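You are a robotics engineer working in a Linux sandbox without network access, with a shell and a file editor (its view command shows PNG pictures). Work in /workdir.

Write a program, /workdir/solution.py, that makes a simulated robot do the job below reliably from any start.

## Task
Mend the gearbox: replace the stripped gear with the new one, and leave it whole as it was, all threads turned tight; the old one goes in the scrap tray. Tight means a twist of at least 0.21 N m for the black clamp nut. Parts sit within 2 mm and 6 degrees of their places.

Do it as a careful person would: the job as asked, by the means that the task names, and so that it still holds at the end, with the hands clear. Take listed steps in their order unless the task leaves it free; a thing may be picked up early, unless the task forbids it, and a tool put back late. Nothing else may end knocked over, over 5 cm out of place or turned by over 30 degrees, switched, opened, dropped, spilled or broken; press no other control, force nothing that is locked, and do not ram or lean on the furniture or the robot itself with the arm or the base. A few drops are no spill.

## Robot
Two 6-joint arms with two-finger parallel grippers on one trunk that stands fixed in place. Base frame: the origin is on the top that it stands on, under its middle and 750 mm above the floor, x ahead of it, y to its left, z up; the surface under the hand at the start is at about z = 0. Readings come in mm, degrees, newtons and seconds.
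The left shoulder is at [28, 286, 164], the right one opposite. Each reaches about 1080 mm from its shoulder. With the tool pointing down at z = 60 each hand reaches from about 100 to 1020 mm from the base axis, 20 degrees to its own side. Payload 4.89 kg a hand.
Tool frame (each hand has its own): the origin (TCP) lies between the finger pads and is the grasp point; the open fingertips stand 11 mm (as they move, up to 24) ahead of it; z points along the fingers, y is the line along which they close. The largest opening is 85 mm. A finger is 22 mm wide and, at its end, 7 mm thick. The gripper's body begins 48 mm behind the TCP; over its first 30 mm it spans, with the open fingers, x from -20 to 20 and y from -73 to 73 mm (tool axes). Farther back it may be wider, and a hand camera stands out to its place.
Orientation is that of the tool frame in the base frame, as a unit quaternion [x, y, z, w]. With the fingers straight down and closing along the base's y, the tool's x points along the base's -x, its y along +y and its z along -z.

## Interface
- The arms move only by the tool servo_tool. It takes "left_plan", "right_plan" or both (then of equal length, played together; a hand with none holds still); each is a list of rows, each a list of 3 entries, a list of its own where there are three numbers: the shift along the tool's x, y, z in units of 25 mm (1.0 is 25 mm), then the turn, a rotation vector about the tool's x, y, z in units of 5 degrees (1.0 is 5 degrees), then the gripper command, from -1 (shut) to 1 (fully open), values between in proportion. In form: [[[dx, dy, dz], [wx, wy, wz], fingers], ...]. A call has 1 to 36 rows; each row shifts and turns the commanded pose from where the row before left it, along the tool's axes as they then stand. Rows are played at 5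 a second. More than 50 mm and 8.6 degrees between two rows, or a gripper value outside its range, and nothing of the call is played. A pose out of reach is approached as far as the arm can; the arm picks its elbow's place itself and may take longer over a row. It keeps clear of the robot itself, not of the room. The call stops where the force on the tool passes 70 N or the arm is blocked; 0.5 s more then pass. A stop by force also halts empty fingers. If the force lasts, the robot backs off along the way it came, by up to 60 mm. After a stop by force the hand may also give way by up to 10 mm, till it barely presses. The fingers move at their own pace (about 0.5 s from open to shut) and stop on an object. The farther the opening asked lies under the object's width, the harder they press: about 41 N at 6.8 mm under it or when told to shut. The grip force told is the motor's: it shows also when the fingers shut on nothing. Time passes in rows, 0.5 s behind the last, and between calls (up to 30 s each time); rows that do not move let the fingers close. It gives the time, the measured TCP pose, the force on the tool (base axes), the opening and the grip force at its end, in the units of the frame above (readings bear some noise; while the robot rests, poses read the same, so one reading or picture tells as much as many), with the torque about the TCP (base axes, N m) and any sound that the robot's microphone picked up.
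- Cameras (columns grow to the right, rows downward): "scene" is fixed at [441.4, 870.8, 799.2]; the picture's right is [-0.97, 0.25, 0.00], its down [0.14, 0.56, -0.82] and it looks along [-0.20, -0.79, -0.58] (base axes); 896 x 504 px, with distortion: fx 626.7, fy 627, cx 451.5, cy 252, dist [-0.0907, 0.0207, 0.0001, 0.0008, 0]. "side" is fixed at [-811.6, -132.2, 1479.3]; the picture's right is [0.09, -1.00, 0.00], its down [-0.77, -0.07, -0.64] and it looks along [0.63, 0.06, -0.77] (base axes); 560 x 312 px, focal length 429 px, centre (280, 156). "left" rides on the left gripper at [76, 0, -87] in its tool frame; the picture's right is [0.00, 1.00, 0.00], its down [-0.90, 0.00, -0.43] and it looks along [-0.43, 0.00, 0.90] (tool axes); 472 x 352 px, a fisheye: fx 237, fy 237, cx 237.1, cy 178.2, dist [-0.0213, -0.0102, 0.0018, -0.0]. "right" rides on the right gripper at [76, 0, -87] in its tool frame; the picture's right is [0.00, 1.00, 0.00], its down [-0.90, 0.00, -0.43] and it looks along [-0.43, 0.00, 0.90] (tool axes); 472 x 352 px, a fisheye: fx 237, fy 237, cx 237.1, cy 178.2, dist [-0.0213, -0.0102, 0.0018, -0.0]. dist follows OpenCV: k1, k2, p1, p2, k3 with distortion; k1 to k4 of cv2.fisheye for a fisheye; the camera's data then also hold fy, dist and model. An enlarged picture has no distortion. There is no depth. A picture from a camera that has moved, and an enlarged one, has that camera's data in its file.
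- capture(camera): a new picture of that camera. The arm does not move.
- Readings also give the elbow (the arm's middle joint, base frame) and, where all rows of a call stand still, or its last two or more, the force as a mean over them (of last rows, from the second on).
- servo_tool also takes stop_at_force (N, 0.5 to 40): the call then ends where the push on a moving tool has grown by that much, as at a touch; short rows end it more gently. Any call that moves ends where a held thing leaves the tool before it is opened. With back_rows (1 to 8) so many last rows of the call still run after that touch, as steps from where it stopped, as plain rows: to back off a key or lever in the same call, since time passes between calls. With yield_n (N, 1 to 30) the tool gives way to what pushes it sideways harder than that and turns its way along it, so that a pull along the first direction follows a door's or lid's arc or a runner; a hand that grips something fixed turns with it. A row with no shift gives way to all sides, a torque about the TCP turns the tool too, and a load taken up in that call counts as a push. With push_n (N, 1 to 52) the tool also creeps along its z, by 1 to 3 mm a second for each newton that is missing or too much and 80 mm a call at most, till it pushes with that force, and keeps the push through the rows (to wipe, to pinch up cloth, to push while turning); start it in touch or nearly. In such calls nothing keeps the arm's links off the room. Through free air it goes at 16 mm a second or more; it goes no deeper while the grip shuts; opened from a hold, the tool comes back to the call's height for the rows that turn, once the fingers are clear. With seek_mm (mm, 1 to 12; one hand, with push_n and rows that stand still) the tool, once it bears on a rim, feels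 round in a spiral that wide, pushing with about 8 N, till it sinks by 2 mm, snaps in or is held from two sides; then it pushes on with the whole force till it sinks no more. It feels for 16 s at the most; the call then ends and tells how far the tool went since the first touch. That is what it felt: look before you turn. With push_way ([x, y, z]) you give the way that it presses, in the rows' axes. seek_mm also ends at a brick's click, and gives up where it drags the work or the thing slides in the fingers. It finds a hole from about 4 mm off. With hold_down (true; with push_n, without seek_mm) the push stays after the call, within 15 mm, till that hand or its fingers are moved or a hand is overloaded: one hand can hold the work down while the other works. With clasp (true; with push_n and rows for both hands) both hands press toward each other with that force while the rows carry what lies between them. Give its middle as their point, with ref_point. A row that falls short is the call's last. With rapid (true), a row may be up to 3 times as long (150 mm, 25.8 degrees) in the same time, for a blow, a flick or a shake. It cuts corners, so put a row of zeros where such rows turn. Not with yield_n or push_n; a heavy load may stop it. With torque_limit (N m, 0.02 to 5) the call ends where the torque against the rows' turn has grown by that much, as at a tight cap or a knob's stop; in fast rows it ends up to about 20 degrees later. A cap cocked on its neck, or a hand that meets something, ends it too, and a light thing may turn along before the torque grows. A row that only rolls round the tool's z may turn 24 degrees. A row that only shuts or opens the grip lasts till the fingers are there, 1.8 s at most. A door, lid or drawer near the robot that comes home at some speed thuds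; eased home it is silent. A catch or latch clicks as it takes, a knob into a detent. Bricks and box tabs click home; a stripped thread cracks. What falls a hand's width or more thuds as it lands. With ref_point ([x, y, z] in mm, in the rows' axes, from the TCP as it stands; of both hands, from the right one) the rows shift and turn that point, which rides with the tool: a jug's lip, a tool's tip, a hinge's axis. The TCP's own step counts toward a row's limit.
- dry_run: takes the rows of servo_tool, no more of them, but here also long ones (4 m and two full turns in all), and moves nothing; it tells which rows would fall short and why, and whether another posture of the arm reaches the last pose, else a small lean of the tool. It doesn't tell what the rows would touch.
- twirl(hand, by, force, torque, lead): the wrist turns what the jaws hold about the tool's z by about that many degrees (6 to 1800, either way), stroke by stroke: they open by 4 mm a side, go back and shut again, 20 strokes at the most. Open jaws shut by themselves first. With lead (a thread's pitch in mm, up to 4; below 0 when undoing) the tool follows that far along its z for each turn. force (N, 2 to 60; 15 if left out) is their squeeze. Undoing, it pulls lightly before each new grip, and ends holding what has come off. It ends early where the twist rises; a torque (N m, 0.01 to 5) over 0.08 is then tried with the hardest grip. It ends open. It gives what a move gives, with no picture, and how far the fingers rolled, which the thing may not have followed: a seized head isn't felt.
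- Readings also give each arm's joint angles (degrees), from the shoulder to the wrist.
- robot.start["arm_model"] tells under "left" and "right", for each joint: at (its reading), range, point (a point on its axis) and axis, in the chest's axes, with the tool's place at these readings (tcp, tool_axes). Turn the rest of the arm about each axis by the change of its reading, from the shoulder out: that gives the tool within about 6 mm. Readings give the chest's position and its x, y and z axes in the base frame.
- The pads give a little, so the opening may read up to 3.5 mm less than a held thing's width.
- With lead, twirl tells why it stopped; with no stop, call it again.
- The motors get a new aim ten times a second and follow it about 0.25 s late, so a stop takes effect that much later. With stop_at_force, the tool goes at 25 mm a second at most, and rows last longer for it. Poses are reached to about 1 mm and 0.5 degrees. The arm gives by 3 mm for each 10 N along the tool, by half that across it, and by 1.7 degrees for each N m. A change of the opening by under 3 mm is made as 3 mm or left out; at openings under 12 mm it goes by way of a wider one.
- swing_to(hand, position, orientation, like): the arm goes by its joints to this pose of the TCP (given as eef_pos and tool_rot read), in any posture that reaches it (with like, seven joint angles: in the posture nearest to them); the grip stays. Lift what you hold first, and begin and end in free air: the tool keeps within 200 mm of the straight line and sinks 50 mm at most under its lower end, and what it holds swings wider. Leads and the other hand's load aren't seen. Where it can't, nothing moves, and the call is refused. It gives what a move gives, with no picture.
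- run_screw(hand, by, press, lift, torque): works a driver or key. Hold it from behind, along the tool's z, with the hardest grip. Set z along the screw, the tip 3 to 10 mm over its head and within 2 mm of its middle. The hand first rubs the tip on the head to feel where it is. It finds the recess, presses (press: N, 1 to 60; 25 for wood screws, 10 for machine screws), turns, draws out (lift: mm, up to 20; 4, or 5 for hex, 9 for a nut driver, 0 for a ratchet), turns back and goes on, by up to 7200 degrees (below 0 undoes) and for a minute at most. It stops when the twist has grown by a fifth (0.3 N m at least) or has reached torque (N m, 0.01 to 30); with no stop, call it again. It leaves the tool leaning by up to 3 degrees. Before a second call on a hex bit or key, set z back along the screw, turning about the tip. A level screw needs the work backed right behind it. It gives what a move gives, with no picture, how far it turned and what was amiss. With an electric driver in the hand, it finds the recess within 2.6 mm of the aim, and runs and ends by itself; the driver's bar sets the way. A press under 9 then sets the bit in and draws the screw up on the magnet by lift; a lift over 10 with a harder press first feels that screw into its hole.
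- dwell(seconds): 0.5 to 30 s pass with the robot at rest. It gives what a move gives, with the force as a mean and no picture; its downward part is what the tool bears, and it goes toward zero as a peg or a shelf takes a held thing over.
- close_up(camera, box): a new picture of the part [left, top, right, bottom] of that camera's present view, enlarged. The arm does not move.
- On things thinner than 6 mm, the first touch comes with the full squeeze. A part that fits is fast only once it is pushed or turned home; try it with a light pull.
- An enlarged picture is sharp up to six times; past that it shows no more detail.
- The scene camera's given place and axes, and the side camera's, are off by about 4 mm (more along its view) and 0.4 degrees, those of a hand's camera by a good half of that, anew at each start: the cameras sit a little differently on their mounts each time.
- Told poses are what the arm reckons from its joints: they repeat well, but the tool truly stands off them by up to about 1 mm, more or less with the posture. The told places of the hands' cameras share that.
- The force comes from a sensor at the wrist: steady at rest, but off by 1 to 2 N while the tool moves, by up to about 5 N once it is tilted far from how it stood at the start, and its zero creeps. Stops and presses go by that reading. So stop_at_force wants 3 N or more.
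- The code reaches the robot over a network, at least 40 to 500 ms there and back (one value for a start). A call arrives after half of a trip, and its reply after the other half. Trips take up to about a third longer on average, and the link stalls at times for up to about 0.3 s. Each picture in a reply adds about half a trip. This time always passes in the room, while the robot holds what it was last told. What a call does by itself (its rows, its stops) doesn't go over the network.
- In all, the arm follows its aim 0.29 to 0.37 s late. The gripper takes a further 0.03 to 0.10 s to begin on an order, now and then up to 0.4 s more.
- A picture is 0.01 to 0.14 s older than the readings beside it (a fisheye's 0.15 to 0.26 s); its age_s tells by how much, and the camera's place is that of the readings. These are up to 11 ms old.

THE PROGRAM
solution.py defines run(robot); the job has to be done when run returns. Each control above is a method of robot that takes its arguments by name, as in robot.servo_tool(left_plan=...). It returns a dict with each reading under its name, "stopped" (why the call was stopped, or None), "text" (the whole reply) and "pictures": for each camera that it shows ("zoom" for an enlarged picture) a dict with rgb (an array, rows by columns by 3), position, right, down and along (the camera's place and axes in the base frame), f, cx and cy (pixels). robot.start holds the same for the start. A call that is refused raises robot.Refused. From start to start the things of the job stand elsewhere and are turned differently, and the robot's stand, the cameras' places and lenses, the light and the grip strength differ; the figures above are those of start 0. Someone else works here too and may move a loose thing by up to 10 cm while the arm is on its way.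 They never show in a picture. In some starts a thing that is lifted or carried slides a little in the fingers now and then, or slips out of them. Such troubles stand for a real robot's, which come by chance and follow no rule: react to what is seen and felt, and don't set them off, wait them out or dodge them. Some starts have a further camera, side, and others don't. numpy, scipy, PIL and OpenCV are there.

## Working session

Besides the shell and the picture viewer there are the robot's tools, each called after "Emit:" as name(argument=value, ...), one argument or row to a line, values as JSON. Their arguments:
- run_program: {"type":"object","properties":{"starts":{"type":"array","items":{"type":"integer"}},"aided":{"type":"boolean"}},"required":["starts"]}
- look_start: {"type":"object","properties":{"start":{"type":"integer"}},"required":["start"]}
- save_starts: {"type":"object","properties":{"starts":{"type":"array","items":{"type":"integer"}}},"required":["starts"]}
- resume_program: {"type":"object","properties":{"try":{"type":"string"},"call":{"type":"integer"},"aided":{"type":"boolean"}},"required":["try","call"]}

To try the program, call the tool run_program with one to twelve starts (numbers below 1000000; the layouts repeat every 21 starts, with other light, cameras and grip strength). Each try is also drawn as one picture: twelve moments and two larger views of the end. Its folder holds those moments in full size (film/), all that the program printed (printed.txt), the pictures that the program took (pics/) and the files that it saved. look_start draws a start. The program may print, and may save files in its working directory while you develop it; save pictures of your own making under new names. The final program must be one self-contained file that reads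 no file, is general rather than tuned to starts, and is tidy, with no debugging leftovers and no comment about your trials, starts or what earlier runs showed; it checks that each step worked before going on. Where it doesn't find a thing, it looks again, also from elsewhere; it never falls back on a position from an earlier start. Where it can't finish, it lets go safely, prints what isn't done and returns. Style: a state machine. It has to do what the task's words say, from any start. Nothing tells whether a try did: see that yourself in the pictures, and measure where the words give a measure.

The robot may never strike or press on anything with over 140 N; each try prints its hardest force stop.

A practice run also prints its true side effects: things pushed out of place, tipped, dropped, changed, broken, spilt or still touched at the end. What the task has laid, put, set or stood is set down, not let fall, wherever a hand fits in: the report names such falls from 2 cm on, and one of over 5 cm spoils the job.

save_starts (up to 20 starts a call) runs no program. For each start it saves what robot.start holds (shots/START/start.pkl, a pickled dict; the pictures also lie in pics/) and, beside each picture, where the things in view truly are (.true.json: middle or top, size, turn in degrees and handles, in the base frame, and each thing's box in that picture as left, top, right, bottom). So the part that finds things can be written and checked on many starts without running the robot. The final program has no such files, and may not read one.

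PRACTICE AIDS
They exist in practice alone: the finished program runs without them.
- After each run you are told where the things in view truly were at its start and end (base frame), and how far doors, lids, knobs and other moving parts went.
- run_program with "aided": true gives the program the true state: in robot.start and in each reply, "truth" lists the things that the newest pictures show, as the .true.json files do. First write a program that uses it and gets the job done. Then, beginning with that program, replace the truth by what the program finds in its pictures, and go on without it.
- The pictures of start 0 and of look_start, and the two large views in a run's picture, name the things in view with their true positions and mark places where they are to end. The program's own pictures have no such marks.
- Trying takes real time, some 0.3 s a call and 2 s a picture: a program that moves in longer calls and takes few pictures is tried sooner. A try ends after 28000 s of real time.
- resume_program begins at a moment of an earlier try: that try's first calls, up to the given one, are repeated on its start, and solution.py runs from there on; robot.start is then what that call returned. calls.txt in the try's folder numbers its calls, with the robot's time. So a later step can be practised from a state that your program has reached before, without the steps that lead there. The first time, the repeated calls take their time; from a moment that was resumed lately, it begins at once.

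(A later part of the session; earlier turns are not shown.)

Emit:
run_program(
  starts=[75,80,83,76,73,74,63,78,69,70,71,66],
  aided=true,
)

```text
start 75: the program ran to its end; ended at 857 s after 464 calls; force stops 0; side effects: none; picture: runs/022_start75/film.png
truly, at the start (base frame, mm): gearbox case middle [214.0, 450.0, 45.0], turned 97.0 degrees; brass pinion middle [221.0, 395.0, 59.0], turned 97.0 degrees; new gear middle [93.0, 162.0, 14.0], turned 84.0 degrees; orange output gear middle [210.0, 482.0, 82.0], turned 97.0 degrees; clear gearbox cover middle [214.0, 450.0, 84.0], turned 97.0 degrees; black clamp nut middle [216.0, 435.0, 93.0], turned 97.0 degrees; stripped gear middle [216.0, 435.0, 64.0], turned 97.0 degrees; gears scrap top [88.0, 740.0, 4.0], turned 112.0 degrees; spares tray middle [89.0, 162.0, 21.0], turned 84.0 degrees
truly, at the end (base frame, mm): gearbox case middle [214.0, 449.0, 45.0], turned 97.0 degrees; brass pinion middle [221.0, 393.0, 59.0], turned 97.0 degrees; new gear middle [216.0, 433.0, 64.0], turned 7.0 degrees; orange output gear middle [210.0, 480.0, 82.0], turned 97.0 degrees; clear gearbox cover middle [214.0, 448.0, 84.0], turned 97.0 degrees; black clamp nut middle [216.0, 433.0, 93.0], turned 119.0 degrees; stripped gear middle [88.0, 741.0, 14.0], turned -129.0 degrees; gears scrap top [88.0, 740.0, 4.0], turned 112.0 degrees
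The gearbox is mended.

start 80: the program ran to its end; ended at 483 s after 285 calls; force stops 0; side effects: none; picture: runs/022_start80/film.png
truly, at the start (base frame, mm): gearbox case middle [475.0, 190.0, 45.0], turned 79.0 degrees; brass pinion middle [465.0, 135.0, 59.0], turned 79.0 degrees; new gear middle [388.0, -149.0, 14.0], turned 88.0 degrees; orange output gear middle [481.0, 221.0, 82.0], turned 79.0 degrees; clear gearbox cover middle [475.0, 190.0, 84.0], turned 79.0 degrees; black clamp nut middle [472.0, 174.0, 93.0], turned 79.0 degrees; stripped gear middle [472.0, 174.0, 64.0], turned 79.0 degrees; gears scrap top [393.0, 407.0, 4.0], turned 62.0 degrees; scrap tray middle [393.0, 407.0, 26.0], turned 62.0 degrees; spares tray middle [384.0, -148.0, 21.0], turned 88.0 degrees; blue plug middle [432.0, 649.0, 9.0], turned 0.0 degrees; blue plug middle [388.0, 649.0, 9.0], turned 0.0 degrees; white plug middle [470.0, 646.0, 10.0], turned 0.0 degrees; red plug middle [350.0, 648.0, 10.0], turned 0.0 degrees; white plug middle [514.0, 646.0, 10.0], turned 0.0 degrees; red plug middle [306.0, 648.0, 10.0], turned 0.0 degrees
truly, at the end (base frame, mm): gearbox case middle [474.0, 190.0, 45.0], turned 79.0 degrees; brass pinion middle [464.0, 135.0, 59.0], turned 79.0 degrees; new gear middle [471.0, 174.0, 64.0], turned 79.0 degrees; orange output gear middle [480.0, 221.0, 82.0], turned 169.0 degrees; clear gearbox cover middle [474.0, 190.0, 84.0], turned 79.0 degrees; black clamp nut middle [471.0, 174.0, 93.0], turned 9.0 degrees; stripped gear middle [394.0, 409.0, 14.0], turned 64.0 degrees; gears scrap top [393.0, 407.0, 4.0], turned 62.0 degrees
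The gearbox is mended.

start 83: the program ran to its end; ended at 649 s after 342 calls; force stops 0; side effects: none; picture: runs/022_start83/film.png
truly, at the start (base frame, mm): gearbox case middle [251.0, 20.0, 45.0], turned -98.0 degrees; brass pinion middle [258.0, 76.0, 59.0], turned -98.0 degrees; new gear middle [214.0, 240.0, 14.0], turned -70.0 degrees; orange output gear middle [246.0, -11.0, 82.0], turned -98.0 degrees; clear gearbox cover middle [251.0, 20.0, 84.0], turned -98.0 degrees; black clamp nut middle [253.0, 36.0, 93.0], turned -98.0 degrees; stripped gear middle [253.0, 36.0, 64.0], turned -98.0 degrees; gears scrap top [208.0, -291.0, 4.0], turned -73.0 degrees; gearbox leaflet middle [437.0, 66.0, 133.0], turned -87.0 degrees; scrap tray middle [208.0, -291.0, 26.0], turned -73.0 degrees; spares tray middle [218.0, 242.0, 21.0], turned -70.0 degrees; green plug middle [376.0, -547.0, 11.0], turned -180.0 degrees
truly, at the end (base frame, mm): gearbox case middle [249.0, 19.0, 45.0], turned -98.0 degrees; brass pinion middle [257.0, 74.0, 59.0], turned -98.0 degrees; new gear middle [251.0, 35.0, 64.0], turned -98.0 degrees; orange output gear middle [245.0, -13.0, 82.0], turned -98.0 degrees; clear gearbox cover middle [249.0, 19.0, 84.0], turned -98.0 degrees; black clamp nut middle [251.0, 34.0, 93.0], turned -39.0 degrees; stripped gear middle [207.0, -290.0, 14.0], turned -135.0 degrees; gears scrap top [208.0, -291.0, 4.0], turned -73.0 degrees
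take: the cover is not where it was expected
The gearbox is mended.

start 76: the program ran to its end; ended at 690 s after 370 calls; force stops 0; side effects: none; picture: runs/022_start76/film.png
truly, at the start (base frame, mm): gearbox case middle [246.0, -289.0, 45.0], turned -97.0 degrees; brass pinion middle [253.0, -233.0, 59.0], turned -97.0 degrees; new gear middle [214.0, -92.0, 14.0], turned -86.0 degrees; orange output gear middle [242.0, -321.0, 82.0], turned -97.0 degrees; clear gearbox cover middle [246.0, -289.0, 84.0], turned -97.0 degrees; black clamp nut middle [248.0, -273.0, 93.0], turned -97.0 degrees; stripped gear middle [248.0, -273.0, 64.0], turned -97.0 degrees; gears scrap top [231.0, -629.0, 4.0], turned -113.0 degrees; gearbox leaflet middle [470.0, -330.0, 133.0], turned -97.0 degrees; spares tray middle [218.0, -92.0, 21.0], turned -86.0 degrees; scrap tray middle [231.0, -629.0, 26.0], turned -113.0 degrees
truly, at the end (base frame, mm): gearbox case middle [246.0, -288.0, 45.0], turned -97.0 degrees; brass pinion middle [252.0, -232.0, 59.0], turned -97.0 degrees; new gear middle [247.0, -272.0, 64.0], turned -97.0 degrees; orange output gear middle [242.0, -319.0, 82.0], turned -7.0 degrees; clear gearbox cover middle [245.0, -288.0, 84.0], turned -97.0 degrees; black clamp nut middle [247.0, -272.0, 93.0], turned 12.0 degrees; stripped gear middle [235.0, -654.0, 14.0], turned 127.0 degrees; gears scrap top [231.0, -629.0, 4.0], turned -113.0 degrees
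The gearbox is mended.

start 73: the program ran to its end; ended at 668 s after 354 calls; force stops 0; side effects: none; picture: runs/022_start73/film.png
truly, at the start (base frame, mm): gearbox case middle [208.0, -298.0, 45.0], turned -54.0 degrees; brass pinion middle [174.0, -253.0, 59.0], turned -54.0 degrees; new gear middle [233.0, -20.0, 14.0], turned -93.0 degrees; orange output gear middle [227.0, -324.0, 82.0], turned -54.0 degrees; clear gearbox cover middle [208.0, -298.0, 84.0], turned -54.0 degrees; black clamp nut middle [198.0, -286.0, 93.0], turned -54.0 degrees; stripped gear middle [198.0, -286.0, 64.0], turned -54.0 degrees; gears scrap top [198.0, -607.0, 4.0], turned -110.0 degrees; gearbox leaflet middle [482.0, -312.0, 133.0], turned -72.0 degrees; spares tray middle [237.0, -21.0, 21.0], turned -93.0 degrees
truly, at the end (base frame, mm): gearbox case middle [207.0, -297.0, 45.0], turned -54.0 degrees; brass pinion middle [174.0, -252.0, 59.0], turned -54.0 degrees; new gear middle [198.0, -285.0, 64.0], turned -144.0 degrees; orange output gear middle [226.0, -323.0, 82.0], turned -54.0 degrees; clear gearbox cover middle [207.0, -298.0, 84.0], turned -54.0 degrees; black clamp nut middle [197.0, -284.0, 93.0], turned -89.0 degrees; stripped gear middle [202.0, -608.0, 14.0], turned -169.0 degrees; gears scrap top [198.0, -607.0, 4.0], turned -110.0 degrees
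take: the output gear is not where it was expected
The gearbox is mended.

start 74: the program ran to its end; ended at 527 s after 366 calls; force stops 0; side effects: none; picture: runs/022_start74/film.png
truly, at the start (base frame, mm): gearbox case middle [119.0, -156.0, 45.0], turned -19.0 degrees; brass pinion middle [66.0, -138.0, 59.0], turned -19.0 degrees; new gear middle [201.0, 186.0, 14.0], turned -99.0 degrees; orange output gear middle [149.0, -167.0, 82.0], turned -19.0 degrees; clear gearbox cover middle [119.0, -156.0, 84.0], turned -19.0 degrees; black clamp nut middle [104.0, -151.0, 93.0], turned -19.0 degrees; stripped gear middle [104.0, -151.0, 64.0], turned -19.0 degrees; gears scrap top [198.0, -381.0, 4.0], turned -94.0 degrees; gearbox leaflet middle [427.0, -112.0, 133.0], turned -86.0 degrees; green plug middle [376.0, -596.0, 11.0], turned -180.0 degrees; green plug middle [332.0, -596.0, 11.0], turned 180.0 degrees; red plug middle [294.0, -598.0, 10.0], turned -180.0 degrees; green lead middle [354.0, -698.0, 7.0]; spares tray middle [205.0, 185.0, 21.0], turned -99.0 degrees; red plug middle [250.0, -598.0, 10.0], turned -180.0 degrees; red lead middle [272.0, -699.0, 7.0]
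truly, at the end (base frame, mm): gearbox case middle [118.0, -155.0, 45.0], turned -20.0 degrees; brass pinion middle [66.0, -136.0, 59.0], turned -20.0 degrees; new gear middle [103.0, -149.0, 64.0], turned -109.0 degrees; orange output gear middle [250.0, -220.0, 17.0], turned 70.0 degrees; clear gearbox cover middle [590.0, 155.0, 8.0], turned 130.0 degrees; black clamp nut middle [189.0, -20.0, 13.0], turned -16.0 degrees; stripped gear middle [204.0, -355.0, 14.0], turned -33.0 degrees; gears scrap top [198.0, -381.0, 4.0], turned -94.0 degrees
set_down: the right arm found no free way
set_down: the right arm found no free way
approach: the left arm found no free way
approach: the right arm found no free way
approach: the right arm found no free way
approach: the left arm found no free way
approach: the right arm found no free way
approach: the right arm found no free way
approach: the right arm found no free way
approach: the right arm found no free way
approach: the right arm found no free way
approach: the right arm found no free way
Not done: the output gear is not in its place; the cover is not in its place; the clamp nut is not in its place; the clamp nut has not been tightened.

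start 63: the program ran to its end; ended at 802 s after 421 calls; force stops 0; side effects: none; picture: runs/022_start63/film.png
truly, at the start (base frame, mm): gearbox case middle [142.0, -8.0, 45.0], turned -72.0 degrees; brass pinion middle [125.0, 45.0, 59.0], turned -72.0 degrees; new gear middle [238.0, 250.0, 14.0], turned -83.0 degrees; orange output gear middle [152.0, -38.0, 82.0], turned -72.0 degrees; clear gearbox cover middle [142.0, -8.0, 84.0], turned -72.0 degrees; black clamp nut middle [137.0, 7.0, 93.0], turned -72.0 degrees; stripped gear middle [137.0, 7.0, 64.0], turned -72.0 degrees; gears scrap top [212.0, -373.0, 4.0], turned -73.0 degrees; green plug middle [376.0, -597.0, 11.0], turned -180.0 degrees; gearbox leaflet middle [468.0, -90.0, 133.0], turned -99.0 degrees; green plug middle [332.0, -597.0, 11.0], turned 180.0 degrees
truly, at the end (base frame, mm): gearbox case middle [141.0, -7.0, 45.0], turned -71.0 degrees; brass pinion middle [123.0, 46.0, 59.0], turned -71.0 degrees; new gear middle [136.0, 8.0, 64.0], turned -72.0 degrees; orange output gear middle [151.0, -38.0, 82.0], turned -71.0 degrees; clear gearbox cover middle [141.0, -8.0, 84.0], turned -71.0 degrees; black clamp nut middle [136.0, 8.0, 93.0], turned 172.0 degrees; stripped gear middle [214.0, -354.0, 14.0], turned -12.0 degrees; gears scrap top [212.0, -373.0, 4.0], turned -73.0 degrees
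take: the output gear is not where it was expected
The gearbox is mended.

start 78: the program ran to its end; ended at 765 s after 372 calls; force stops 0; side effects: none; picture: runs/022_start78/film.png
truly, at the start (base frame, mm): gearbox case middle [153.0, -49.0, 45.0], turned -60.0 degrees; new gear middle [201.0, 214.0, 14.0], turned -76.0 degrees; orange output gear middle [169.0, -77.0, 82.0], turned -60.0 degrees; clear gearbox cover middle [153.0, -49.0, 84.0], turned -60.0 degrees; black clamp nut middle [145.0, -36.0, 93.0], turned -60.0 degrees; stripped gear middle [145.0, -36.0, 64.0], turned -60.0 degrees; gears scrap top [236.0, -285.0, 4.0], turned -69.0 degrees; gearbox leaflet middle [414.0, 90.0, 133.0], turned -91.0 degrees; green plug middle [376.0, -547.0, 11.0], turned -180.0 degrees; green plug middle [332.0, -547.0, 11.0], turned 180.0 degrees
truly, at the end (base frame, mm): gearbox case middle [152.0, -50.0, 45.0], turned -59.0 degrees; brass pinion middle [123.0, -2.0, 59.0], turned -59.0 degrees; new gear middle [143.0, -36.0, 64.0], turned 121.0 degrees; orange output gear middle [168.0, -77.0, 82.0], turned 31.0 degrees; clear gearbox cover middle [152.0, -50.0, 84.0], turned -59.0 degrees; black clamp nut middle [143.0, -36.0, 93.0], turned -77.0 degrees; stripped gear middle [230.0, -291.0, 14.0], turned -129.0 degrees; gears scrap top [236.0, -285.0, 4.0], turned -69.0 degrees
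aim: the right arm found no free way
The gearbox is mended.

start 69: the program ran to its end; ended at 735 s after 370 calls; force stops 0; side effects: none; picture: runs/022_start69/film.png
truly, at the start (base frame, mm): gearbox case middle [153.0, 11.0, 45.0], turned -59.0 degrees; brass pinion middle [124.0, 59.0, 59.0], turned -59.0 degrees; new gear middle [241.0, 251.0, 14.0], turned -94.0 degrees; orange output gear middle [170.0, -16.0, 82.0], turned -59.0 degrees; clear gearbox cover middle [153.0, 11.0, 84.0], turned -59.0 degrees; black clamp nut middle [145.0, 25.0, 93.0], turned -59.0 degrees; stripped gear middle [145.0, 25.0, 64.0], turned -59.0 degrees; gears scrap top [216.0, -292.0, 4.0], turned -70.0 degrees; gearbox leaflet middle [452.0, -87.0, 133.0], turned -88.0 degrees
truly, at the end (base frame, mm): gearbox case middle [152.0, 10.0, 45.0], turned -58.0 degrees; brass pinion middle [123.0, 57.0, 59.0], turned -58.0 degrees; new gear middle [144.0, 23.0, 64.0], turned -58.0 degrees; orange output gear middle [169.0, -18.0, 82.0], turned -58.0 degrees; clear gearbox cover middle [153.0, 9.0, 84.0], turned -58.0 degrees; black clamp nut middle [144.0, 23.0, 93.0], turned -126.0 degrees; stripped gear middle [210.0, -296.0, 14.0], turned -72.0 degrees; gears scrap top [216.0, -292.0, 4.0], turned -70.0 degrees
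take: the new gear is not where it was expected
The gearbox is mended.

start 70: the program ran to its end; ended at 648 s after 353 calls; force stops 0; side effects: none; picture: runs/022_start70/film.png
truly, at the start (base frame, mm): gearbox case middle [188.0, -148.0, 45.0], turned -47.0 degrees; brass pinion middle [149.0, -107.0, 59.0], turned -47.0 degrees; new gear middle [216.0, 191.0, 14.0], turned -106.0 degrees; orange output gear middle [210.0, -171.0, 82.0], turned -47.0 degrees; clear gearbox cover middle [188.0, -148.0, 84.0], turned -47.0 degrees; black clamp nut middle [177.0, -136.0, 93.0], turned -47.0 degrees; stripped gear middle [177.0, -136.0, 64.0], turned -47.0 degrees; gears scrap top [211.0, -351.0, 4.0], turned -78.0 degrees; gearbox leaflet middle [470.0, -79.0, 133.0], turned -104.0 degrees; green plug middle [376.0, -596.0, 11.0], turned -180.0 degrees; green plug middle [332.0, -596.0, 11.0], turned 180.0 degrees; red plug middle [294.0, -598.0, 10.0], turned -180.0 degrees; red plug middle [250.0, -598.0, 10.0], turned -180.0 degrees; blue plug middle [212.0, -598.0, 9.0], turned -180.0 degrees; green lead middle [354.0, -698.0, 7.0]; scrap tray middle [211.0, -351.0, 26.0], turned -78.0 degrees
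truly, at the end (base frame, mm): gearbox case middle [187.0, -147.0, 45.0], turned -47.0 degrees; brass pinion middle [149.0, -106.0, 59.0], turned -47.0 degrees; new gear middle [176.0, -135.0, 64.0], turned -137.0 degrees; orange output gear middle [209.0, -170.0, 82.0], turned -47.0 degrees; clear gearbox cover middle [188.0, -147.0, 84.0], turned -47.0 degrees; black clamp nut middle [176.0, -135.0, 93.0], turned -141.0 degrees; stripped gear middle [192.0, -335.0, 14.0], turned -139.0 degrees; gears scrap top [211.0, -351.0, 4.0], turned -78.0 degrees
lift: the cover slipped out of the fingers
The gearbox is mended.

start 71: the program ran to its end; ended at 585 s after 309 calls; force stops 0; side effects: none; picture: runs/022_start71/film.png
truly, at the start (base frame, mm): gearbox case middle [207.0, -180.0, 45.0], turned -90.0 degrees; brass pinion middle [207.0, -124.0, 59.0], turned -90.0 degrees; new gear middle [209.0, 219.0, 14.0], turned -102.0 degrees; orange output gear middle [207.0, -212.0, 82.0], turned -90.0 degrees; clear gearbox cover middle [207.0, -180.0, 84.0], turned -90.0 degrees; black clamp nut middle [207.0, -164.0, 93.0], turned -90.0 degrees; stripped gear middle [207.0, -164.0, 64.0], turned -90.0 degrees; gears scrap top [246.0, -381.0, 4.0], turned -60.0 degrees; gearbox leaflet middle [472.0, -130.0, 133.0], turned -93.0 degrees; green plug middle [376.0, -646.0, 11.0], turned -180.0 degrees; green plug middle [332.0, -646.0, 11.0], turned 180.0 degrees; red plug middle [294.0, -648.0, 10.0], turned -180.0 degrees; red plug middle [250.0, -648.0, 10.0], turned -180.0 degrees; green lead middle [354.0, -748.0, 7.0]; blue plug middle [212.0, -648.0, 9.0], turned -180.0 degrees; red lead middle [272.0, -749.0, 7.0]
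truly, at the end (base frame, mm): gearbox case middle [206.0, -179.0, 45.0], turned -90.0 degrees; brass pinion middle [206.0, -123.0, 59.0], turned -90.0 degrees; new gear middle [206.0, -163.0, 64.0], turned -90.0 degrees; orange output gear middle [207.0, -211.0, 82.0], turned -89.0 degrees; clear gearbox cover middle [207.0, -179.0, 84.0], turned -90.0 degrees; black clamp nut middle [206.0, -163.0, 93.0], turned -98.0 degrees; stripped gear middle [244.0, -383.0, 14.0], turned -121.0 degrees; gears scrap top [246.0, -381.0, 4.0], turned -60.0 degrees
The gearbox is mended.

start 66: the program ran to its end; ended at 623 s after 364 calls; force stops 0; side effects: none; picture: runs/022_start66/film.png
truly, at the start (base frame, mm): gearbox case middle [153.0, -75.0, 45.0], turned -86.0 degrees; brass pinion middle [149.0, -19.0, 59.0], turned -86.0 degrees; new gear middle [205.0, 223.0, 14.0], turned -124.0 degrees; orange output gear middle [156.0, -107.0, 82.0], turned -86.0 degrees; clear gearbox cover middle [153.0, -75.0, 84.0], turned -86.0 degrees; black clamp nut middle [152.0, -59.0, 93.0], turned -86.0 degrees; stripped gear middle [152.0, -59.0, 64.0], turned -86.0 degrees; gears scrap top [198.0, -375.0, 4.0], turned -96.0 degrees; gearbox leaflet middle [468.0, -100.0, 133.0], turned -77.0 degrees; green plug middle [376.0, -646.0, 11.0], turned -180.0 degrees; green plug middle [332.0, -646.0, 11.0], turned 180.0 degrees; red plug middle [294.0, -648.0, 10.0], turned -180.0 degrees; green lead middle [354.0, -748.0, 7.0]; spares tray middle [209.0, 221.0, 21.0], turned -124.0 degrees
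truly, at the end (base frame, mm): gearbox case middle [152.0, -73.0, 45.0], turned -85.0 degrees; brass pinion middle [148.0, -17.0, 59.0], turned -85.0 degrees; new gear middle [151.0, -57.0, 64.0], turned -176.0 degrees; orange output gear middle [155.0, -104.0, 82.0], turned 5.0 degrees; clear gearbox cover middle [152.0, -73.0, 84.0], turned -85.0 degrees; black clamp nut middle [151.0, -57.0, 93.0], turned -31.0 degrees; stripped gear middle [192.0, -375.0, 14.0], turned -98.0 degrees; gears scrap top [198.0, -375.0, 4.0], turned -96.0 degrees
The gearbox is mended.
```

```bash
cd /workdir; cp -r src src_v2; grep -v "     loc\|settle" runs/022_start74/log.txt | awk '/STATE approach new gear/,0' | grep -v "sight\|calibr" | cut -c1-230 | tail -105
```

```text
293/484     DRY right hand would fall short: row 8, 10, 11 (row 8: the arm would meet the other arm; short by 41.0 mm and 2.0 degrees; no clear posture reaches the last pose from here; it does with the tool turned by
294/484     DRY right hand would fall short: row 3, 4, 5 (row 3: the arm would meet the other arm; short by 8.0 mm and 1.0 degrees; no clear posture reaches the last pose from here; it does with the tool turned by [2
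295/484     DRY right hand would fall short: row 10, 11, 12 (row 10: the arm would meet the other arm; short by 7.0 mm and 1.0 degrees; no clear posture reaches the last pose from here; it does with the tool turned b
296/484     DRY right hand would fall short: row 4, 5, 7, 8, 9, 10, 11, 12, 13, 15, 16 (row 4: the arm would meet the other arm; short by 29.0 mm and 1.0 degrees; no clear posture reaches the last pose from here; it 
297/484     DRY right hand would fall short: row 3, 13, 14 (row 3: the arm would meet the other arm; short by 36.0 mm and 1.0 degrees; no clear posture reaches the last pose from here; it does with the tool turned by
297/484 PRINT approach: the right arm found no free way
297/484 STATE recover output gear case left cpu91
298/488     l 1  (104.0 -148.7 151.2) q128 F (0.1 -0.2 -0.3) T0.00 op 84.8 0.1
298/488 STATE approach output gear case left cpu91
298/488   plan left lean 0 w 24 (250.1 -219.7 36.7) y130.1 t180.0 taker None
300/490     r 3  (396.7 -495.5 649.3) q-0 F (-0.1 -0.4 0.3) T-0.01 op 85.1 0.0
301/490     DRY left hand would fall short: row 12, 13, 14, 15 (row 12: the arm would meet the other arm; short by 5.0 mm and 7.0 degrees; no clear posture reaches the last pose from here; it does with the tool turne
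302/490     DRY left hand would fall short: row 6, 7, 8, 9, 10, 11 (row 6: the arm would meet the other arm; short by 13.0 mm and 8.0 degrees; no clear posture reaches the last pose from here; it does with the tool t
303/490     DRY left hand would fall short: row 15, 16, 17, 18, 20, 21 (row 15: the arm would meet the other arm; short by 3.0 mm and 4.0 degrees; no clear posture reaches the last pose from here; it does with the to
304/490     DRY left hand would fall short: row 5, 6, 7, 8, 9 (row 5: the arm would meet the other arm; short by 10.0 mm and 7.0 degrees; no clear posture reaches the last pose from here; it does with the tool turned
305/490     DRY left hand would fall short: row 5, 6, 7, 22, 23 (row 5: the arm would meet the other arm; short by 18.0 mm and 7.0 degrees; no clear posture reaches the last pose from here; it does with the tool turn
306/490     DRY left hand would fall short: row 3, 4, 6, 7, 8, 9, 10 (row 3: the arm would meet the other arm; short by 11.0 mm and 0.0 degrees; no clear posture reaches the last pose from here; it does with the tool
307/490     DRY left hand would fall short: row 3, 4, 6, 7, 8, 23, 24, 25 (row 3: the arm would meet the other arm; short by 11.0 mm and 0.0 degrees; no clear posture reaches the last pose from here; it does with the
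308/490     DRY left hand would fall short: row 3, 4, 5, 6, 8, 9, 10, 11, 12 (row 3: the arm would meet the other arm; short by 11.0 mm and 0.0 degrees; no clear posture reaches the last pose from here; it does with 
309/490     DRY left hand would fall short: row 3, 4, 5, 6, 8, 9, 10, 25, 26, 27, 28, 29 (row 3: the arm would meet the other arm; short by 11.0 mm and 0.0 degrees; no clear posture reaches the last pose from here; i
310/490     DRY left hand would fall short: row 3, 4, 5, 6, 8, 9, 10, 11, 13, 14 (row 3: the arm would meet the other arm; short by 11.0 mm and 0.0 degrees; no clear posture reaches the last pose from here; it does w
311/490     DRY left hand would fall short: row 4, 5, 6, 12, 13, 16, 17, 18 (row 4: the arm would meet the other arm; short by 9.0 mm and 6.0 degrees; no clear posture reaches the last pose from here; it does with th
312/490     DRY left hand would fall short: row 19, 20 (row 19: the arm would meet the other arm; short by 31.0 mm and 5.0 degrees; no clear posture reaches the last pose from here; it does with the tool turned by [-
313/490     DRY left hand would fall short: row 20, 21 (row 20: the arm would meet the other arm; short by 7.0 mm and 2.0 degrees; no clear posture reaches the last pose from here; it does with the tool turned by [-1
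314/490     DRY left hand would fall short: row 13, 14, 15 (row 13: the arm would meet the other arm; short by 4.0 mm and 1.0 degrees; no clear posture reaches the last pose from here; it does with the tool turned by
315/490     DRY left hand would fall short: row 4, 5, 6, 7 (row 4: the arm would meet the other arm; short by 13.0 mm and 8.0 degrees; no clear posture reaches the last pose from here; it does with the tool turned by
316/490     DRY left hand would fall short: row 21 (row 21: the arm would meet the other arm; short by 33.0 mm and 3.0 degrees; no clear posture reaches the last pose from here; it does with the tool turned by [-19.0
317/490     DRY left hand would fall short: row 17, 18 (row 17: the arm would meet the other arm; short by 7.0 mm and 1.0 degrees; no clear posture reaches the last pose from here; it does with the tool turned by [-1
318/490     DRY left hand would fall short: row 2, 6, 7, 8, 9, 10, 11, 12, 14, 15, 16, 17 (row 2: the arm would meet the other arm; short by 11.0 mm and 1.0 degrees; no clear posture reaches the last pose from here; 
318/490 PRINT approach: the left arm found no free way
318/490 STATE recover output gear case left cpu94
319/497     l 1  (103.8 -148.6 151.2) q128 F (0.5 -0.1 -0.5) T0.00 op 84.8 0.0
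319/497 STATE approach output gear case left cpu94
319/497   plan left lean 0 w 24 (250.1 -219.7 36.7) y-169.9 t180.0 taker None
319/497 PRINT approach: the right arm found no free way
319/497 STATE recover output gear case left cpu96
320/500     l 1  (103.9 -148.6 151.2) q128 F (0.4 -0.3 -0.3) T0.00 op 84.8 0.2
320/500 STATE approach output gear case left cpu96
320/500   plan left lean 0 w 24 (250.1 -219.7 36.7) y-169.9 t180.0 taker None
321/500     DRY right hand would fall short: row 2, 3, 4, 5 (row 2: the arm would meet the other arm; short by 32.0 mm and 5.0 degrees; no clear posture reaches the last pose from here)
322/500     DRY right hand would fall short: row 4, 10, 11, 12 (row 4: the arm would meet the other arm; short by 19.0 mm and 7.0 degrees; no clear posture reaches the last pose from here)
323/500     DRY right hand would fall short: row 6, 10, 11, 12, 13, 14 (row 6: joint 3 at its end (1 is at the shoulder); short by 12.0 mm and 0.0 degrees; no clear posture reaches the last pose from here)
324/500     DRY right hand would fall short: row 3, 4, 6, 7, 8, 9, 11, 12 (row 3: the arm would meet the other arm; short by 32.0 mm and 7.0 degrees; no clear posture reaches the last pose from here)
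325/500     DRY right hand would fall short: row 2, 3, 4, 5, 6 (row 2: the arm would meet the other arm; short by 23.0 mm and 3.0 degrees; no clear posture reaches the last pose from here)
326/500     DRY right hand would fall short: row 8, 10, 11, 12, 13 (row 8: the arm would meet the other arm; short by 42.0 mm and 3.0 degrees; no clear posture reaches the last pose from here)
327/500     DRY right hand would fall short: row 5, 6, 7, 10, 11, 12, 13 (row 5: joint 3 at its end (1 is at the shoulder); short by 12.0 mm and 4.0 degrees; no clear posture reaches the last pose from here)
328/500     DRY right hand would fall short: row 2, 3, 10, 11, 12, 13 (row 2: the arm would meet the other arm; short by 33.0 mm and 2.0 degrees; no clear posture reaches the last pose from here)
328/500 PRINT approach: the right arm found no free way
328/500 STATE recover output gear case left cpu98
329/504     l 1  (103.9 -148.6 151.2) q128 F (0.2 -0.1 -0.2) T0.00 op 84.8 0.2
329/504 STATE approach output gear case left cpu98
329/504   plan left lean 0 w 24 (250.1 -219.7 36.7) y-169.9 t180.0 taker None
330/504     DRY right hand would fall short: row 2, 3, 4, 5 (row 2: the arm would meet the other arm; short by 27.0 mm and 5.0 degrees; no clear posture reaches the last pose from here; it does with the tool turned b
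331/504     DRY right hand would fall short: row 9, 10, 11, 12 (row 9: the arm would meet the other arm; short by 15.0 mm and 0.0 degrees; no clear posture reaches the last pose from here; it does with the tool turne
332/504     DRY right hand would fall short: row 3, 4, 6, 7, 8, 9 (row 3: the arm would meet the other arm; short by 30.0 mm and 6.0 degrees; no clear posture reaches the last pose from here; it does with the tool tu
333/504     DRY right hand would fall short: row 5, 6, 7, 8, 10, 11 (row 5: the arm would meet the other arm; short by 6.0 mm and 0.0 degrees; no clear posture reaches the last pose from here; it does with the tool t
334/504     DRY right hand would fall short: row 2, 3, 4, 5, 16 (row 2: the arm would meet the other arm; short by 24.0 mm and 2.0 degrees; no clear posture reaches the last pose from here; it does with the tool turn
335/504     DRY right hand would fall short: row 2, 3, 4, 5, 12, 13 (row 2: the arm would meet the other arm; short by 9.0 mm and 0.0 degrees; no clear posture reaches the last pose from here; it does with the tool t
336/504     DRY right hand would fall short: row 2, 6, 7, 8, 9, 11, 12 (row 2: joint 3 at its end (1 is at the shoulder); short by 10.0 mm and 1.0 degrees; no clear posture reaches the last pose from here; it does wi
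337/504     DRY right hand would fall short: row 3, 4, 6, 7, 8, 9, 10, 12, 13 (row 3: the arm would meet the other arm; short by 20.0 mm and 1.0 degrees; no clear posture reaches the last pose from here; it does with
338/504     DRY right hand would fall short: row 10, 11, 12, 13 (row 10: the arm would meet the other arm; short by 8.0 mm and 1.0 degrees; no clear posture reaches the last pose from here; it does with the tool turn
339/504     DRY right hand would fall short: row 6, 7, 8, 9, 11, 12, 13 (row 6: the arm would meet the other arm; short by 4.0 mm and 0.0 degrees; no clear posture reaches the last pose from here; it does with the to
340/504     DRY right hand would fall short: row 3, 4, 6, 7, 8, 10, 11 (row 3: the arm would meet the other arm; short by 19.0 mm and 3.0 degrees; no clear posture reaches the last pose from here; it does with the to
341/504     DRY right hand would fall short: row 2, 3, 4, 5, 6 (row 2: the arm would meet the other arm; short by 19.0 mm and 2.0 degrees; no clear posture reaches the last pose from here; it does with the tool turne
342/504     DRY right hand would fall short: row 8, 10, 11, 12, 13 (row 8: the arm would meet the other arm; short by 26.0 mm and 2.0 degrees; no clear posture reaches the last pose from here; it does with the tool t
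343/504     DRY right hand would fall short: row 9, 10, 11, 12 (row 9: the arm would meet the other arm; short by 5.0 mm and 0.0 degrees; no clear posture reaches the last pose from here; it does with the tool turned
344/504     DRY right hand would fall short: row 3, 4, 5, 7, 8, 9, 10, 11, 12, 13, 15, 16 (row 3: the arm would meet the other arm; short by 45.0 mm and 1.0 degrees; no clear posture reaches the last pose from here; 
345/504     DRY right hand would fall short: row 2, 3, 4, 6, 7, 8 (row 2: the arm would meet the other arm; short by 16.0 mm and 2.0 degrees; no clear posture reaches the last pose from here; it does with the tool tu
346/504     DRY right hand would fall short: row 5, 6, 7, 9, 10, 11 (row 5: the arm would meet the other arm; short by 16.0 mm and 1.0 degrees; no clear posture reaches the last pose from here; it does with the tool 
347/504     DRY right hand would fall short: row 2, 3, 4, 5, 6, 7, 9, 10 (row 2: the arm would meet the other arm; short by 13.0 mm and 1.0 degrees; no clear posture reaches the last pose from here; it does with the 
348/504     DRY right hand would fall short: row 2, 3, 11, 12, 13 (row 2: the arm would meet the other arm; short by 31.0 mm and 2.0 degrees; no clear posture reaches the last pose from here; it does with the tool tu
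348/504 PRINT approach: the right arm found no free way
348/504 STATE recover output gear case left cpu101
349/510     l 1  (103.9 -148.6 151.2) q128 F (0.4 -0.1 -0.6) T-0.01 op 84.8 0.0
349/510 STATE approach output gear case left cpu101
349/510   plan left lean 0 w 24 (250.1 -219.7 36.7) y-169.9 t180.0 taker None
349/510 PRINT approach: the right arm found no free way
349/510 STATE recover output gear case left cpu103
350/514     l 1  (103.8 -148.6 151.2) q128 F (0.1 -0.1 -0.4) T0.00 op 84.8 0.1
350/514 STATE approach output gear case left cpu103
350/514   plan left lean 0 w 24 (250.1 -219.7 36.7) y-169.9 t180.0 taker None
351/514     DRY right hand would fall short: row 2, 3 (row 2: the arm would meet the other arm; short by 23.0 mm and 4.0 degrees; no clear posture reaches the last pose from here; it does with the tool turned by [15.
352/514     DRY right hand would fall short: row 10, 11, 12 (row 10: the arm would meet the other arm; short by 5.0 mm and 0.0 degrees; no clear posture reaches the last pose from here; it does with the tool turned b
352/514 PRINT approach: the right arm found no free way
352/514 STATE recover output gear case left cpu105
353/517     l 1  (103.9 -148.6 151.2) q128 F (0.1 0.0 -0.6) T0.00 op 84.8 0.0
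353/517 STATE approach output gear case left cpu105
353/517   plan left lean 0 w 24 (250.1 -219.7 36.7) y-169.9 t180.0 taker None
354/517     DRY right hand would fall short: row 2, 3 (row 2: the arm would meet the other arm; short by 26.0 mm and 4.0 degrees; no clear posture reaches the last pose from here; it does with the tool turned by [29.
355/517     DRY right hand would fall short: row 11, 12 (row 11: the arm would meet the other arm; short by 21.0 mm and 0.0 degrees; no clear posture reaches the last pose from here; it does with the tool turned by [
356/517     DRY right hand would fall short: row 2, 3, 4 (row 2: the arm would meet the other arm; short by 22.0 mm and 2.0 degrees; no clear posture reaches the last pose from here; it does with the tool turned by [
357/517     DRY right hand would fall short: row 6, 11, 12 (row 6: joint 3 at its end (1 is at the shoulder); short by 6.0 mm and 0.0 degrees; no clear posture reaches the last pose from here; it does with the tool t
358/517     DRY right hand would fall short: row 7, 8, 10, 11 (row 7: the arm would meet the other arm; short by 35.0 mm and 1.0 degrees; no clear posture reaches the last pose from here; it does with the tool turned
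359/517     DRY right hand would fall short: row 5, 6, 7, 9, 10 (row 5: the arm would meet the other arm; short by 15.0 mm and 0.0 degrees; no clear posture reaches the last pose from here; it does with the tool turn
360/517     DRY right hand would fall short: row 2, 3, 4 (row 2: the arm would meet the other arm; short by 16.0 mm and 1.0 degrees; no clear posture reaches the last pose from here; it does with the tool turned by [
361/517     DRY right hand would fall short: row 10, 11, 12 (row 10: the arm would meet the other arm; short by 12.0 mm and 1.0 degrees; no clear posture reaches the last pose from here; it does with the tool turned 
362/517     DRY right hand would fall short: row 6, 11, 12 (row 6: joint 3 at its end (1 is at the shoulder); short by 31.0 mm and 3.0 degrees; no clear posture reaches the last pose from here; it does with the tool 
363/517     DRY right hand would fall short: row 7, 9, 10, 11 (row 7: joint 3 at its end (1 is at the shoulder); short by 32.0 mm and 1.0 degrees; no clear posture reaches the last pose from here; it does with the to
363/517 PRINT approach: the right arm found no free way
363/517 STATE recover output gear case left cpu107
364/522     l 1  (103.9 -148.6 151.2) q128 F (0.4 0.0 -0.2) T-0.01 op 84.8 0.1
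364/522 STATE finish output gear case left cpu107
366/527     l 20  (479.1 392.9 652.2) q0 F (0.3 0.2 -0.3) T-0.02 op 84.8 0.1
366/527 PRINT Not done: the output gear is not in its place; the cover is not in its place; the clamp nut is not in its place; the clamp nut has not been tightened.
366/527 END
```

```bash
cd /workdir && for s in 83 73 63 78 69 70; do echo == $s; grep -B4 -A14 "PRINT [a-z_]*:" <(grep -v "settle" runs/022_start$s/log.txt | awk '{k=$2" "$3; if ($2!="loc" || k!=p) print; p=k}') | cut -c1-200; done; grep -l "leant\|DRY" runs/022*/log.txt
```

```text
== 83
233/432 STATE take cover case right cpu65
233/432   plan right lean 0 w 38 (512.4 -258.1 28.5) y172.1 t180.0 taker None
234/436     r 5  (513.0 -258.3 47.0) q11 F (-0.3 1.1 -0.5) T-0.01 op 50.5 0.1
235/436       loc v47 n261 share 0.09 (508.4 -254.9 0.0) y112.9 t0.0 d (-4.0 3.2 0.0) 0.8
235/436 PRINT take: the cover is not where it was expected
235/436 STATE recover cover case right cpu66
236/443     r 23 {'stop_at_force': 5} (512.5 -258.1 152.0) q11 F (-0.1 0.6 -0.8) T-0.03 op 50.5 0.1
237/444     r 1  (512.5 -258.0 151.9) q11 F (-0.3 0.5 -0.7) T-0.03 op 85.1 0.3
237/444 STATE search cover case right cpu66
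239/448     r 13  (481.0 -394.5 650.4) q0 F (0.6 0.7 -0.9) T-0.02 op 85.1 0.0
241/453     l 21  (447.8 -259.7 301.1) q-127 F (0.0 -0.2 1.6) T0.01 op 84.7 0.1
243/453       loc v49 n261 share 0.78 (546.8 -238.8 -0.7) y112.5 t0.0 d (0.7 1.3 11.3) -1.1
243/453   find cover True (546.8 -238.8 0.0) y112.5 t0.0 err (-0.9 -0.4 0.0) y-0 truetilt 0
243/453   sort_in cover table (546.8 -238.8 0.0) y112.5 t0.0 err (-0.9 -0.4 -0.0) y-0 truetilt 0
243/453 STATE approach cover case right cpu70
243/453   plan right lean 0 w 38 (546.8 -238.8 28.5) y172.5 t180.0 taker None
245/465     l 25  (481.8 391.5 652.0) q0 F (-0.2 -0.2 0.4) T0.02 op 84.7 0.1
247/469     r 13  (546.5 -238.4 152.7) q13 F (0.5 0.9 -0.1) T-0.02 op 85.1 0.0
248/469       loc v50 n261 share 0.74 (548.4 -237.6 0.0) y112.7 t0.0 d (1.6 1.2 0.0) 0.1
== 73
219/413 STATE take output gear case left cpu56
219/413   plan left lean 0 w 24 (250.2 -160.4 36.7) y-113.3 t180.0 taker None
220/416     l 4  (250.2 -160.3 65.0) q126 F (-0.4 1.0 0.5) T-0.03 op 36.0 0.0
221/416       loc v41 n375 share 0.08 (243.5 -164.1 0.0) y-55.2 t0.0 d (-6.6 -3.6 0.0) -1.9
221/416 PRINT take: the output gear is not where it was expected
221/416 STATE recover output gear case left cpu57
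222/422     l 19 {'stop_at_force': 5} (250.8 -160.2 151.1) q126 F (-0.7 1.0 -0.5) T-0.01 op 36.0 0.0
223/423     l 1  (250.8 -160.2 150.9) q126 F (-0.6 0.8 -0.6) T-0.02 op 85.1 0.1
223/423 STATE search output gear case left cpu57
225/426     l 5  (250.2 -96.5 309.4) q143 F (-0.3 1.0 -0.4) T-0.02 op 85.1 0.1
227/426       loc v43 n375 share 0.86 (279.1 -168.4 1.5) y-56.2 t0.0 d (-0.2 0.2 13.5) -0.0
227/426   find output gear True (279.1 -168.4 0.0) y-56.2 t0.0 err (0.1 -0.4 -0.5) y-0 truetilt 0
227/426   sort_in output gear table (279.1 -168.4 0.0) y-56.2 t0.0 err (0.1 -0.4 -0.5) y-0 truetilt 0
227/426 STATE approach output gear case left cpu58
227/426   plan left lean 0 w 24 (279.1 -168.4 36.7) y153.8 t180.0 taker None
229/432     l 16  (278.7 -168.4 150.8) q31 F (-0.8 1.0 -0.1) T-0.01 op 85.1 0.0
230/432       loc v44 n375 share 0.84 (279.0 -168.8 0.0) y-56.1 t0.0 d (-0.1 -0.3 0.0) 0.0
230/432   sight output gear None (279.0 -168.8 0.0) y-56.1 t0.0 err (-0.0 -0.8 -0.5) y-0 truetilt 0
230/432 STATE take output gear case left cpu59
== 63
261/503 STATE take output gear case left cpu63
261/503   plan left lean 0 w 24 (290.9 -0.0 36.7) y108.3 t180.0 taker None
262/506     l 4  (289.5 0.4 65.1) q-27 F (0.4 -0.1 0.2) T0.02 op 36.3 0.0
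263/506       loc v41 n375 share 0.09 (279.0 3.0 0.0) y-68.1 t0.0 d (-11.9 3.1 0.0) 3.6
263/506 PRINT take: the output gear is not where it was expected
263/506 STATE recover output gear case left cpu64
264/512     l 19 {'stop_at_force': 5} (289.3 0.4 151.8) q-27 F (0.3 0.5 -0.7) T-0.02 op 36.3 0.0
265/514     l 1  (289.3 0.4 151.7) q-27 F (0.4 -0.1 -0.5) T-0.02 op 85.1 0.0
265/514 STATE search output gear case left cpu64
267/517     l 5  (289.1 -63.6 309.2) q-35 F (0.2 0.6 -0.4) T-0.01 op 85.1 0.0
269/517       loc v43 n375 share 0.79 (328.3 11.3 0.2) y-71.9 t0.0 d (-0.0 -0.2 12.2) -0.2
269/517   find output gear True (328.3 11.3 0.0) y-71.9 t0.0 err (-1.7 -0.7 -0.5) y0 truetilt 0
269/517   sort_in output gear table (328.3 11.3 0.0) y-71.9 t0.0 err (-1.7 -0.7 -0.5) y0 truetilt 0
269/517 STATE approach output gear case left cpu65
269/517   plan left lean 0 w 24 (328.3 11.3 36.7) y138.1 t180.0 taker None
271/523     l 8  (327.0 12.4 151.8) q-1 F (0.5 0.8 0.2) T0.00 op 85.1 0.0
272/523       loc v44 n375 share 0.76 (329.4 11.7 0.0) y-71.9 t0.0 d (1.1 0.4 0.0) -0.1
272/523   sight output gear None (329.4 11.7 0.0) y-71.9 t0.0 err (-0.6 -0.3 -0.5) y0 truetilt 0
272/523 STATE take output gear case left cpu66
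== 78
262/534     r 1  (389.5 -356.6 30.2) q89 F (-0.5 -1.2 1.1) T0.06 op 37.6 36.5
262/534 STATE lift cover case right cpu69
263/536     r 6  (388.5 -356.8 152.0) q89 F (-0.3 -1.7 -1.1) T0.00 op 37.6 36.5
263/536 STATE aim cover case right cpu69
263/536 PRINT aim: the right arm found no free way
263/536 STATE recover cover case right cpu72
263/536 STATE aim cover case right cpu72
265/542     l 3  (405.0 372.1 650.6) q0 F (0.2 -0.1 -0.3) T0.02 op 85.2 0.1
267/549     r 12  (216.7 -106.3 151.5) q82 F (0.8 0.2 -0.4) T-0.02 op 37.6 36.1
268/549       loc v48 n279 share 0.49 (151.9 -50.0 0.0) y-59.4 t0.0 d (0.3 -0.5 0.0) 0.3
268/549   sight_case None (151.8 -49.8 0.0) y-59.4 t0.0 err (-0.2 0.2 -7.0) y-0 truetilt 0
269/549       loc v49 n261 share 0.68 (219.7 -107.4 121.1) y-60.3 t0.6 d (0.3 0.3 -0.2) -0.5
269/549   sight_load True hold (4.9 0.4 30.2) (219.7 -107.4 121.1) y-60.3 t0.6 err (-1.2 0.4 0.8) y-0 truetilt 1
270/556     r 3  (164.9 -76.5 150.9) q90 F (-0.1 0.5 -0.9) T-0.01 op 37.6 36.7
270/556 STATE seat cover case right cpu80
271/558     r 5 {'stop_at_force': 6} (165.2 -76.6 132.1) q90 F (0.0 -0.3 -1.2) T0.02 op 37.6 36.6
272/560     r 3  (165.2 -76.7 133.6) q90 F (0.9 -0.6 -1.4) T0.01 op 37.6 36.1
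273/564     r 20 {'stop_at_force': 5} (164.9 -76.2 106.6) q91 F (-0.5 -0.4 0.0) T0.01 op 37.6 36.5 stopped in row 16 (right hand): touch
273/564   sink height 0.2
== 69
199/408 STATE take new gear case right cpu59
199/408   plan right lean 0 w 26.6 (241.3 251.1 38.5) y-139.2 t180.0 taker None
200/412     r 5  (242.1 249.1 55.2) q23 F (-0.3 0.7 0.6) T0.01 op 38.7 0.0
201/412       loc v35 n354 share 0.06 (234.5 248.8 0.0) y-29.0 t0.0 d (-6.8 -2.3 0.0) -24.8
201/412 PRINT take: the new gear is not where it was expected
201/412 STATE recover new gear case right cpu60
202/418     r 21 {'stop_at_force': 5} (241.8 249.0 151.9) q23 F (-1.5 0.7 -0.7) T0.00 op 38.7 0.0
203/420     r 1  (241.8 249.0 151.7) q23 F (-1.3 1.0 -0.4) T0.00 op 85.2 0.1
203/420 STATE search new gear case right cpu60
205/422     l 5  (459.4 283.9 652.4) q0 F (-1.1 -0.8 1.2) T-0.02 op 85.2 0.1
207/425     r 7  (305.6 249.6 307.1) q54 F (-1.9 -0.4 0.6) T0.00 op 85.2 0.0
209/425       loc v37 n354 share 0.82 (226.7 277.1 4.7) y-4.4 t0.0 d (-0.4 0.2 12.7) 13.7
209/425   find new gear True (226.7 277.1 4.0) y-4.4 t0.0 err (-0.3 0.1 0.1) y1 truetilt 0
209/425   sort_in new gear table (226.7 277.1 4.0) y-4.4 t0.0 err (-0.3 0.1 0.1) y1 truetilt 0
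209/425 STATE approach new gear case right cpu62
209/425   plan right lean 0 w 26.6 (226.7 277.1 38.5) y-139.4 t180.0 taker None
211/431     l 5  (389.0 154.7 651.2) q0 F (-0.5 -0.5 1.5) T-0.01 op 85.2 0.1
213/434     r 7  (227.2 276.0 151.8) q25 F (-0.7 0.4 0.1) T0.01 op 85.2 0.1
214/434       loc v38 n354 share 0.62 (228.8 278.1 0.0) y-4.4 t0.0 d (2.1 1.0 0.0) 0.0
== 70
238/396     l 5 {'stop_at_force': 6} (510.1 260.0 28.5) q-103 F (0.1 0.2 0.2) T-0.02 op 49.9 0.1
239/398     l 1  (510.1 260.0 28.5) q-103 F (0.0 0.0 0.5) T-0.01 op 37.9 35.6
239/398 STATE lift cover case left cpu69
240/399     l 6  (509.9 259.8 152.4) q-103 F (-0.2 0.3 0.1) T-0.03 op 0.0 25.4 stopped in row 6 (left hand): the held thing left the tool; the commanded pose is now the measured one
240/399 PRINT lift: the cover slipped out of the fingers
240/399 STATE recover cover case left cpu69
241/401     l 1  (510.0 259.8 152.3) q-103 F (-0.2 0.1 0.1) T-0.03 op 85.2 0.1
241/401 STATE search cover table left cpu69
243/405     l 16  (480.4 394.2 650.2) q-0 F (-0.1 0.2 -0.1) T-0.02 op 85.2 0.1
245/408     r 12  (464.8 179.8 338.4) q-15 F (0.0 0.8 0.6) T-0.01 op 85.2 0.0
248/412     r 16  (478.2 -395.1 651.0) q0 F (-0.1 0.2 -0.1) T-0.01 op 85.2 0.1
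250/415     l 11  (464.2 338.6 337.8) q-76 F (-0.2 -0.4 0.6) T0.00 op 85.2 0.1
253/419     l 12  (522.2 266.5 352.2) q-148 F (0.3 0.3 0.2) T-0.02 op 85.2 0.1
254/419   sightings cover v50 | 0.71 (520.9 255.1 0.2) y-18.6 t0.5 err (-0.4 0.3 0.5) y0 truetilt 0 | 0.14 (539.8 215.1 -4.2) y-179.9 t26.6 err (81.5 -47.3 -15.6) y-161 truetilt 0
256/453     l 21  (480.9 393.9 650.2) q0 F (-0.3 -0.4 0.4) T-0.03 op 85.2 0.0
258/457     r 17  (443.8 208.6 295.1) q20 F (0.5 0.2 0.2) T-0.01 op 85.2 0.1
261/462     r 17  (478.1 -394.6 651.3) q0 F (0.2 0.6 0.0) T-0.01 op 85.2 0.1
263/465     l 14  (520.8 346.2 294.8) q-106 F (-0.2 -0.3 0.7) T-0.02 op 85.2 0.1
266/472     l 27  (528.2 243.1 308.3) q125 F (-0.1 0.1 0.1) T-0.03 op 85.2 0.1
runs/022_start74/log.txt
runs/022_start75/log.txt
```

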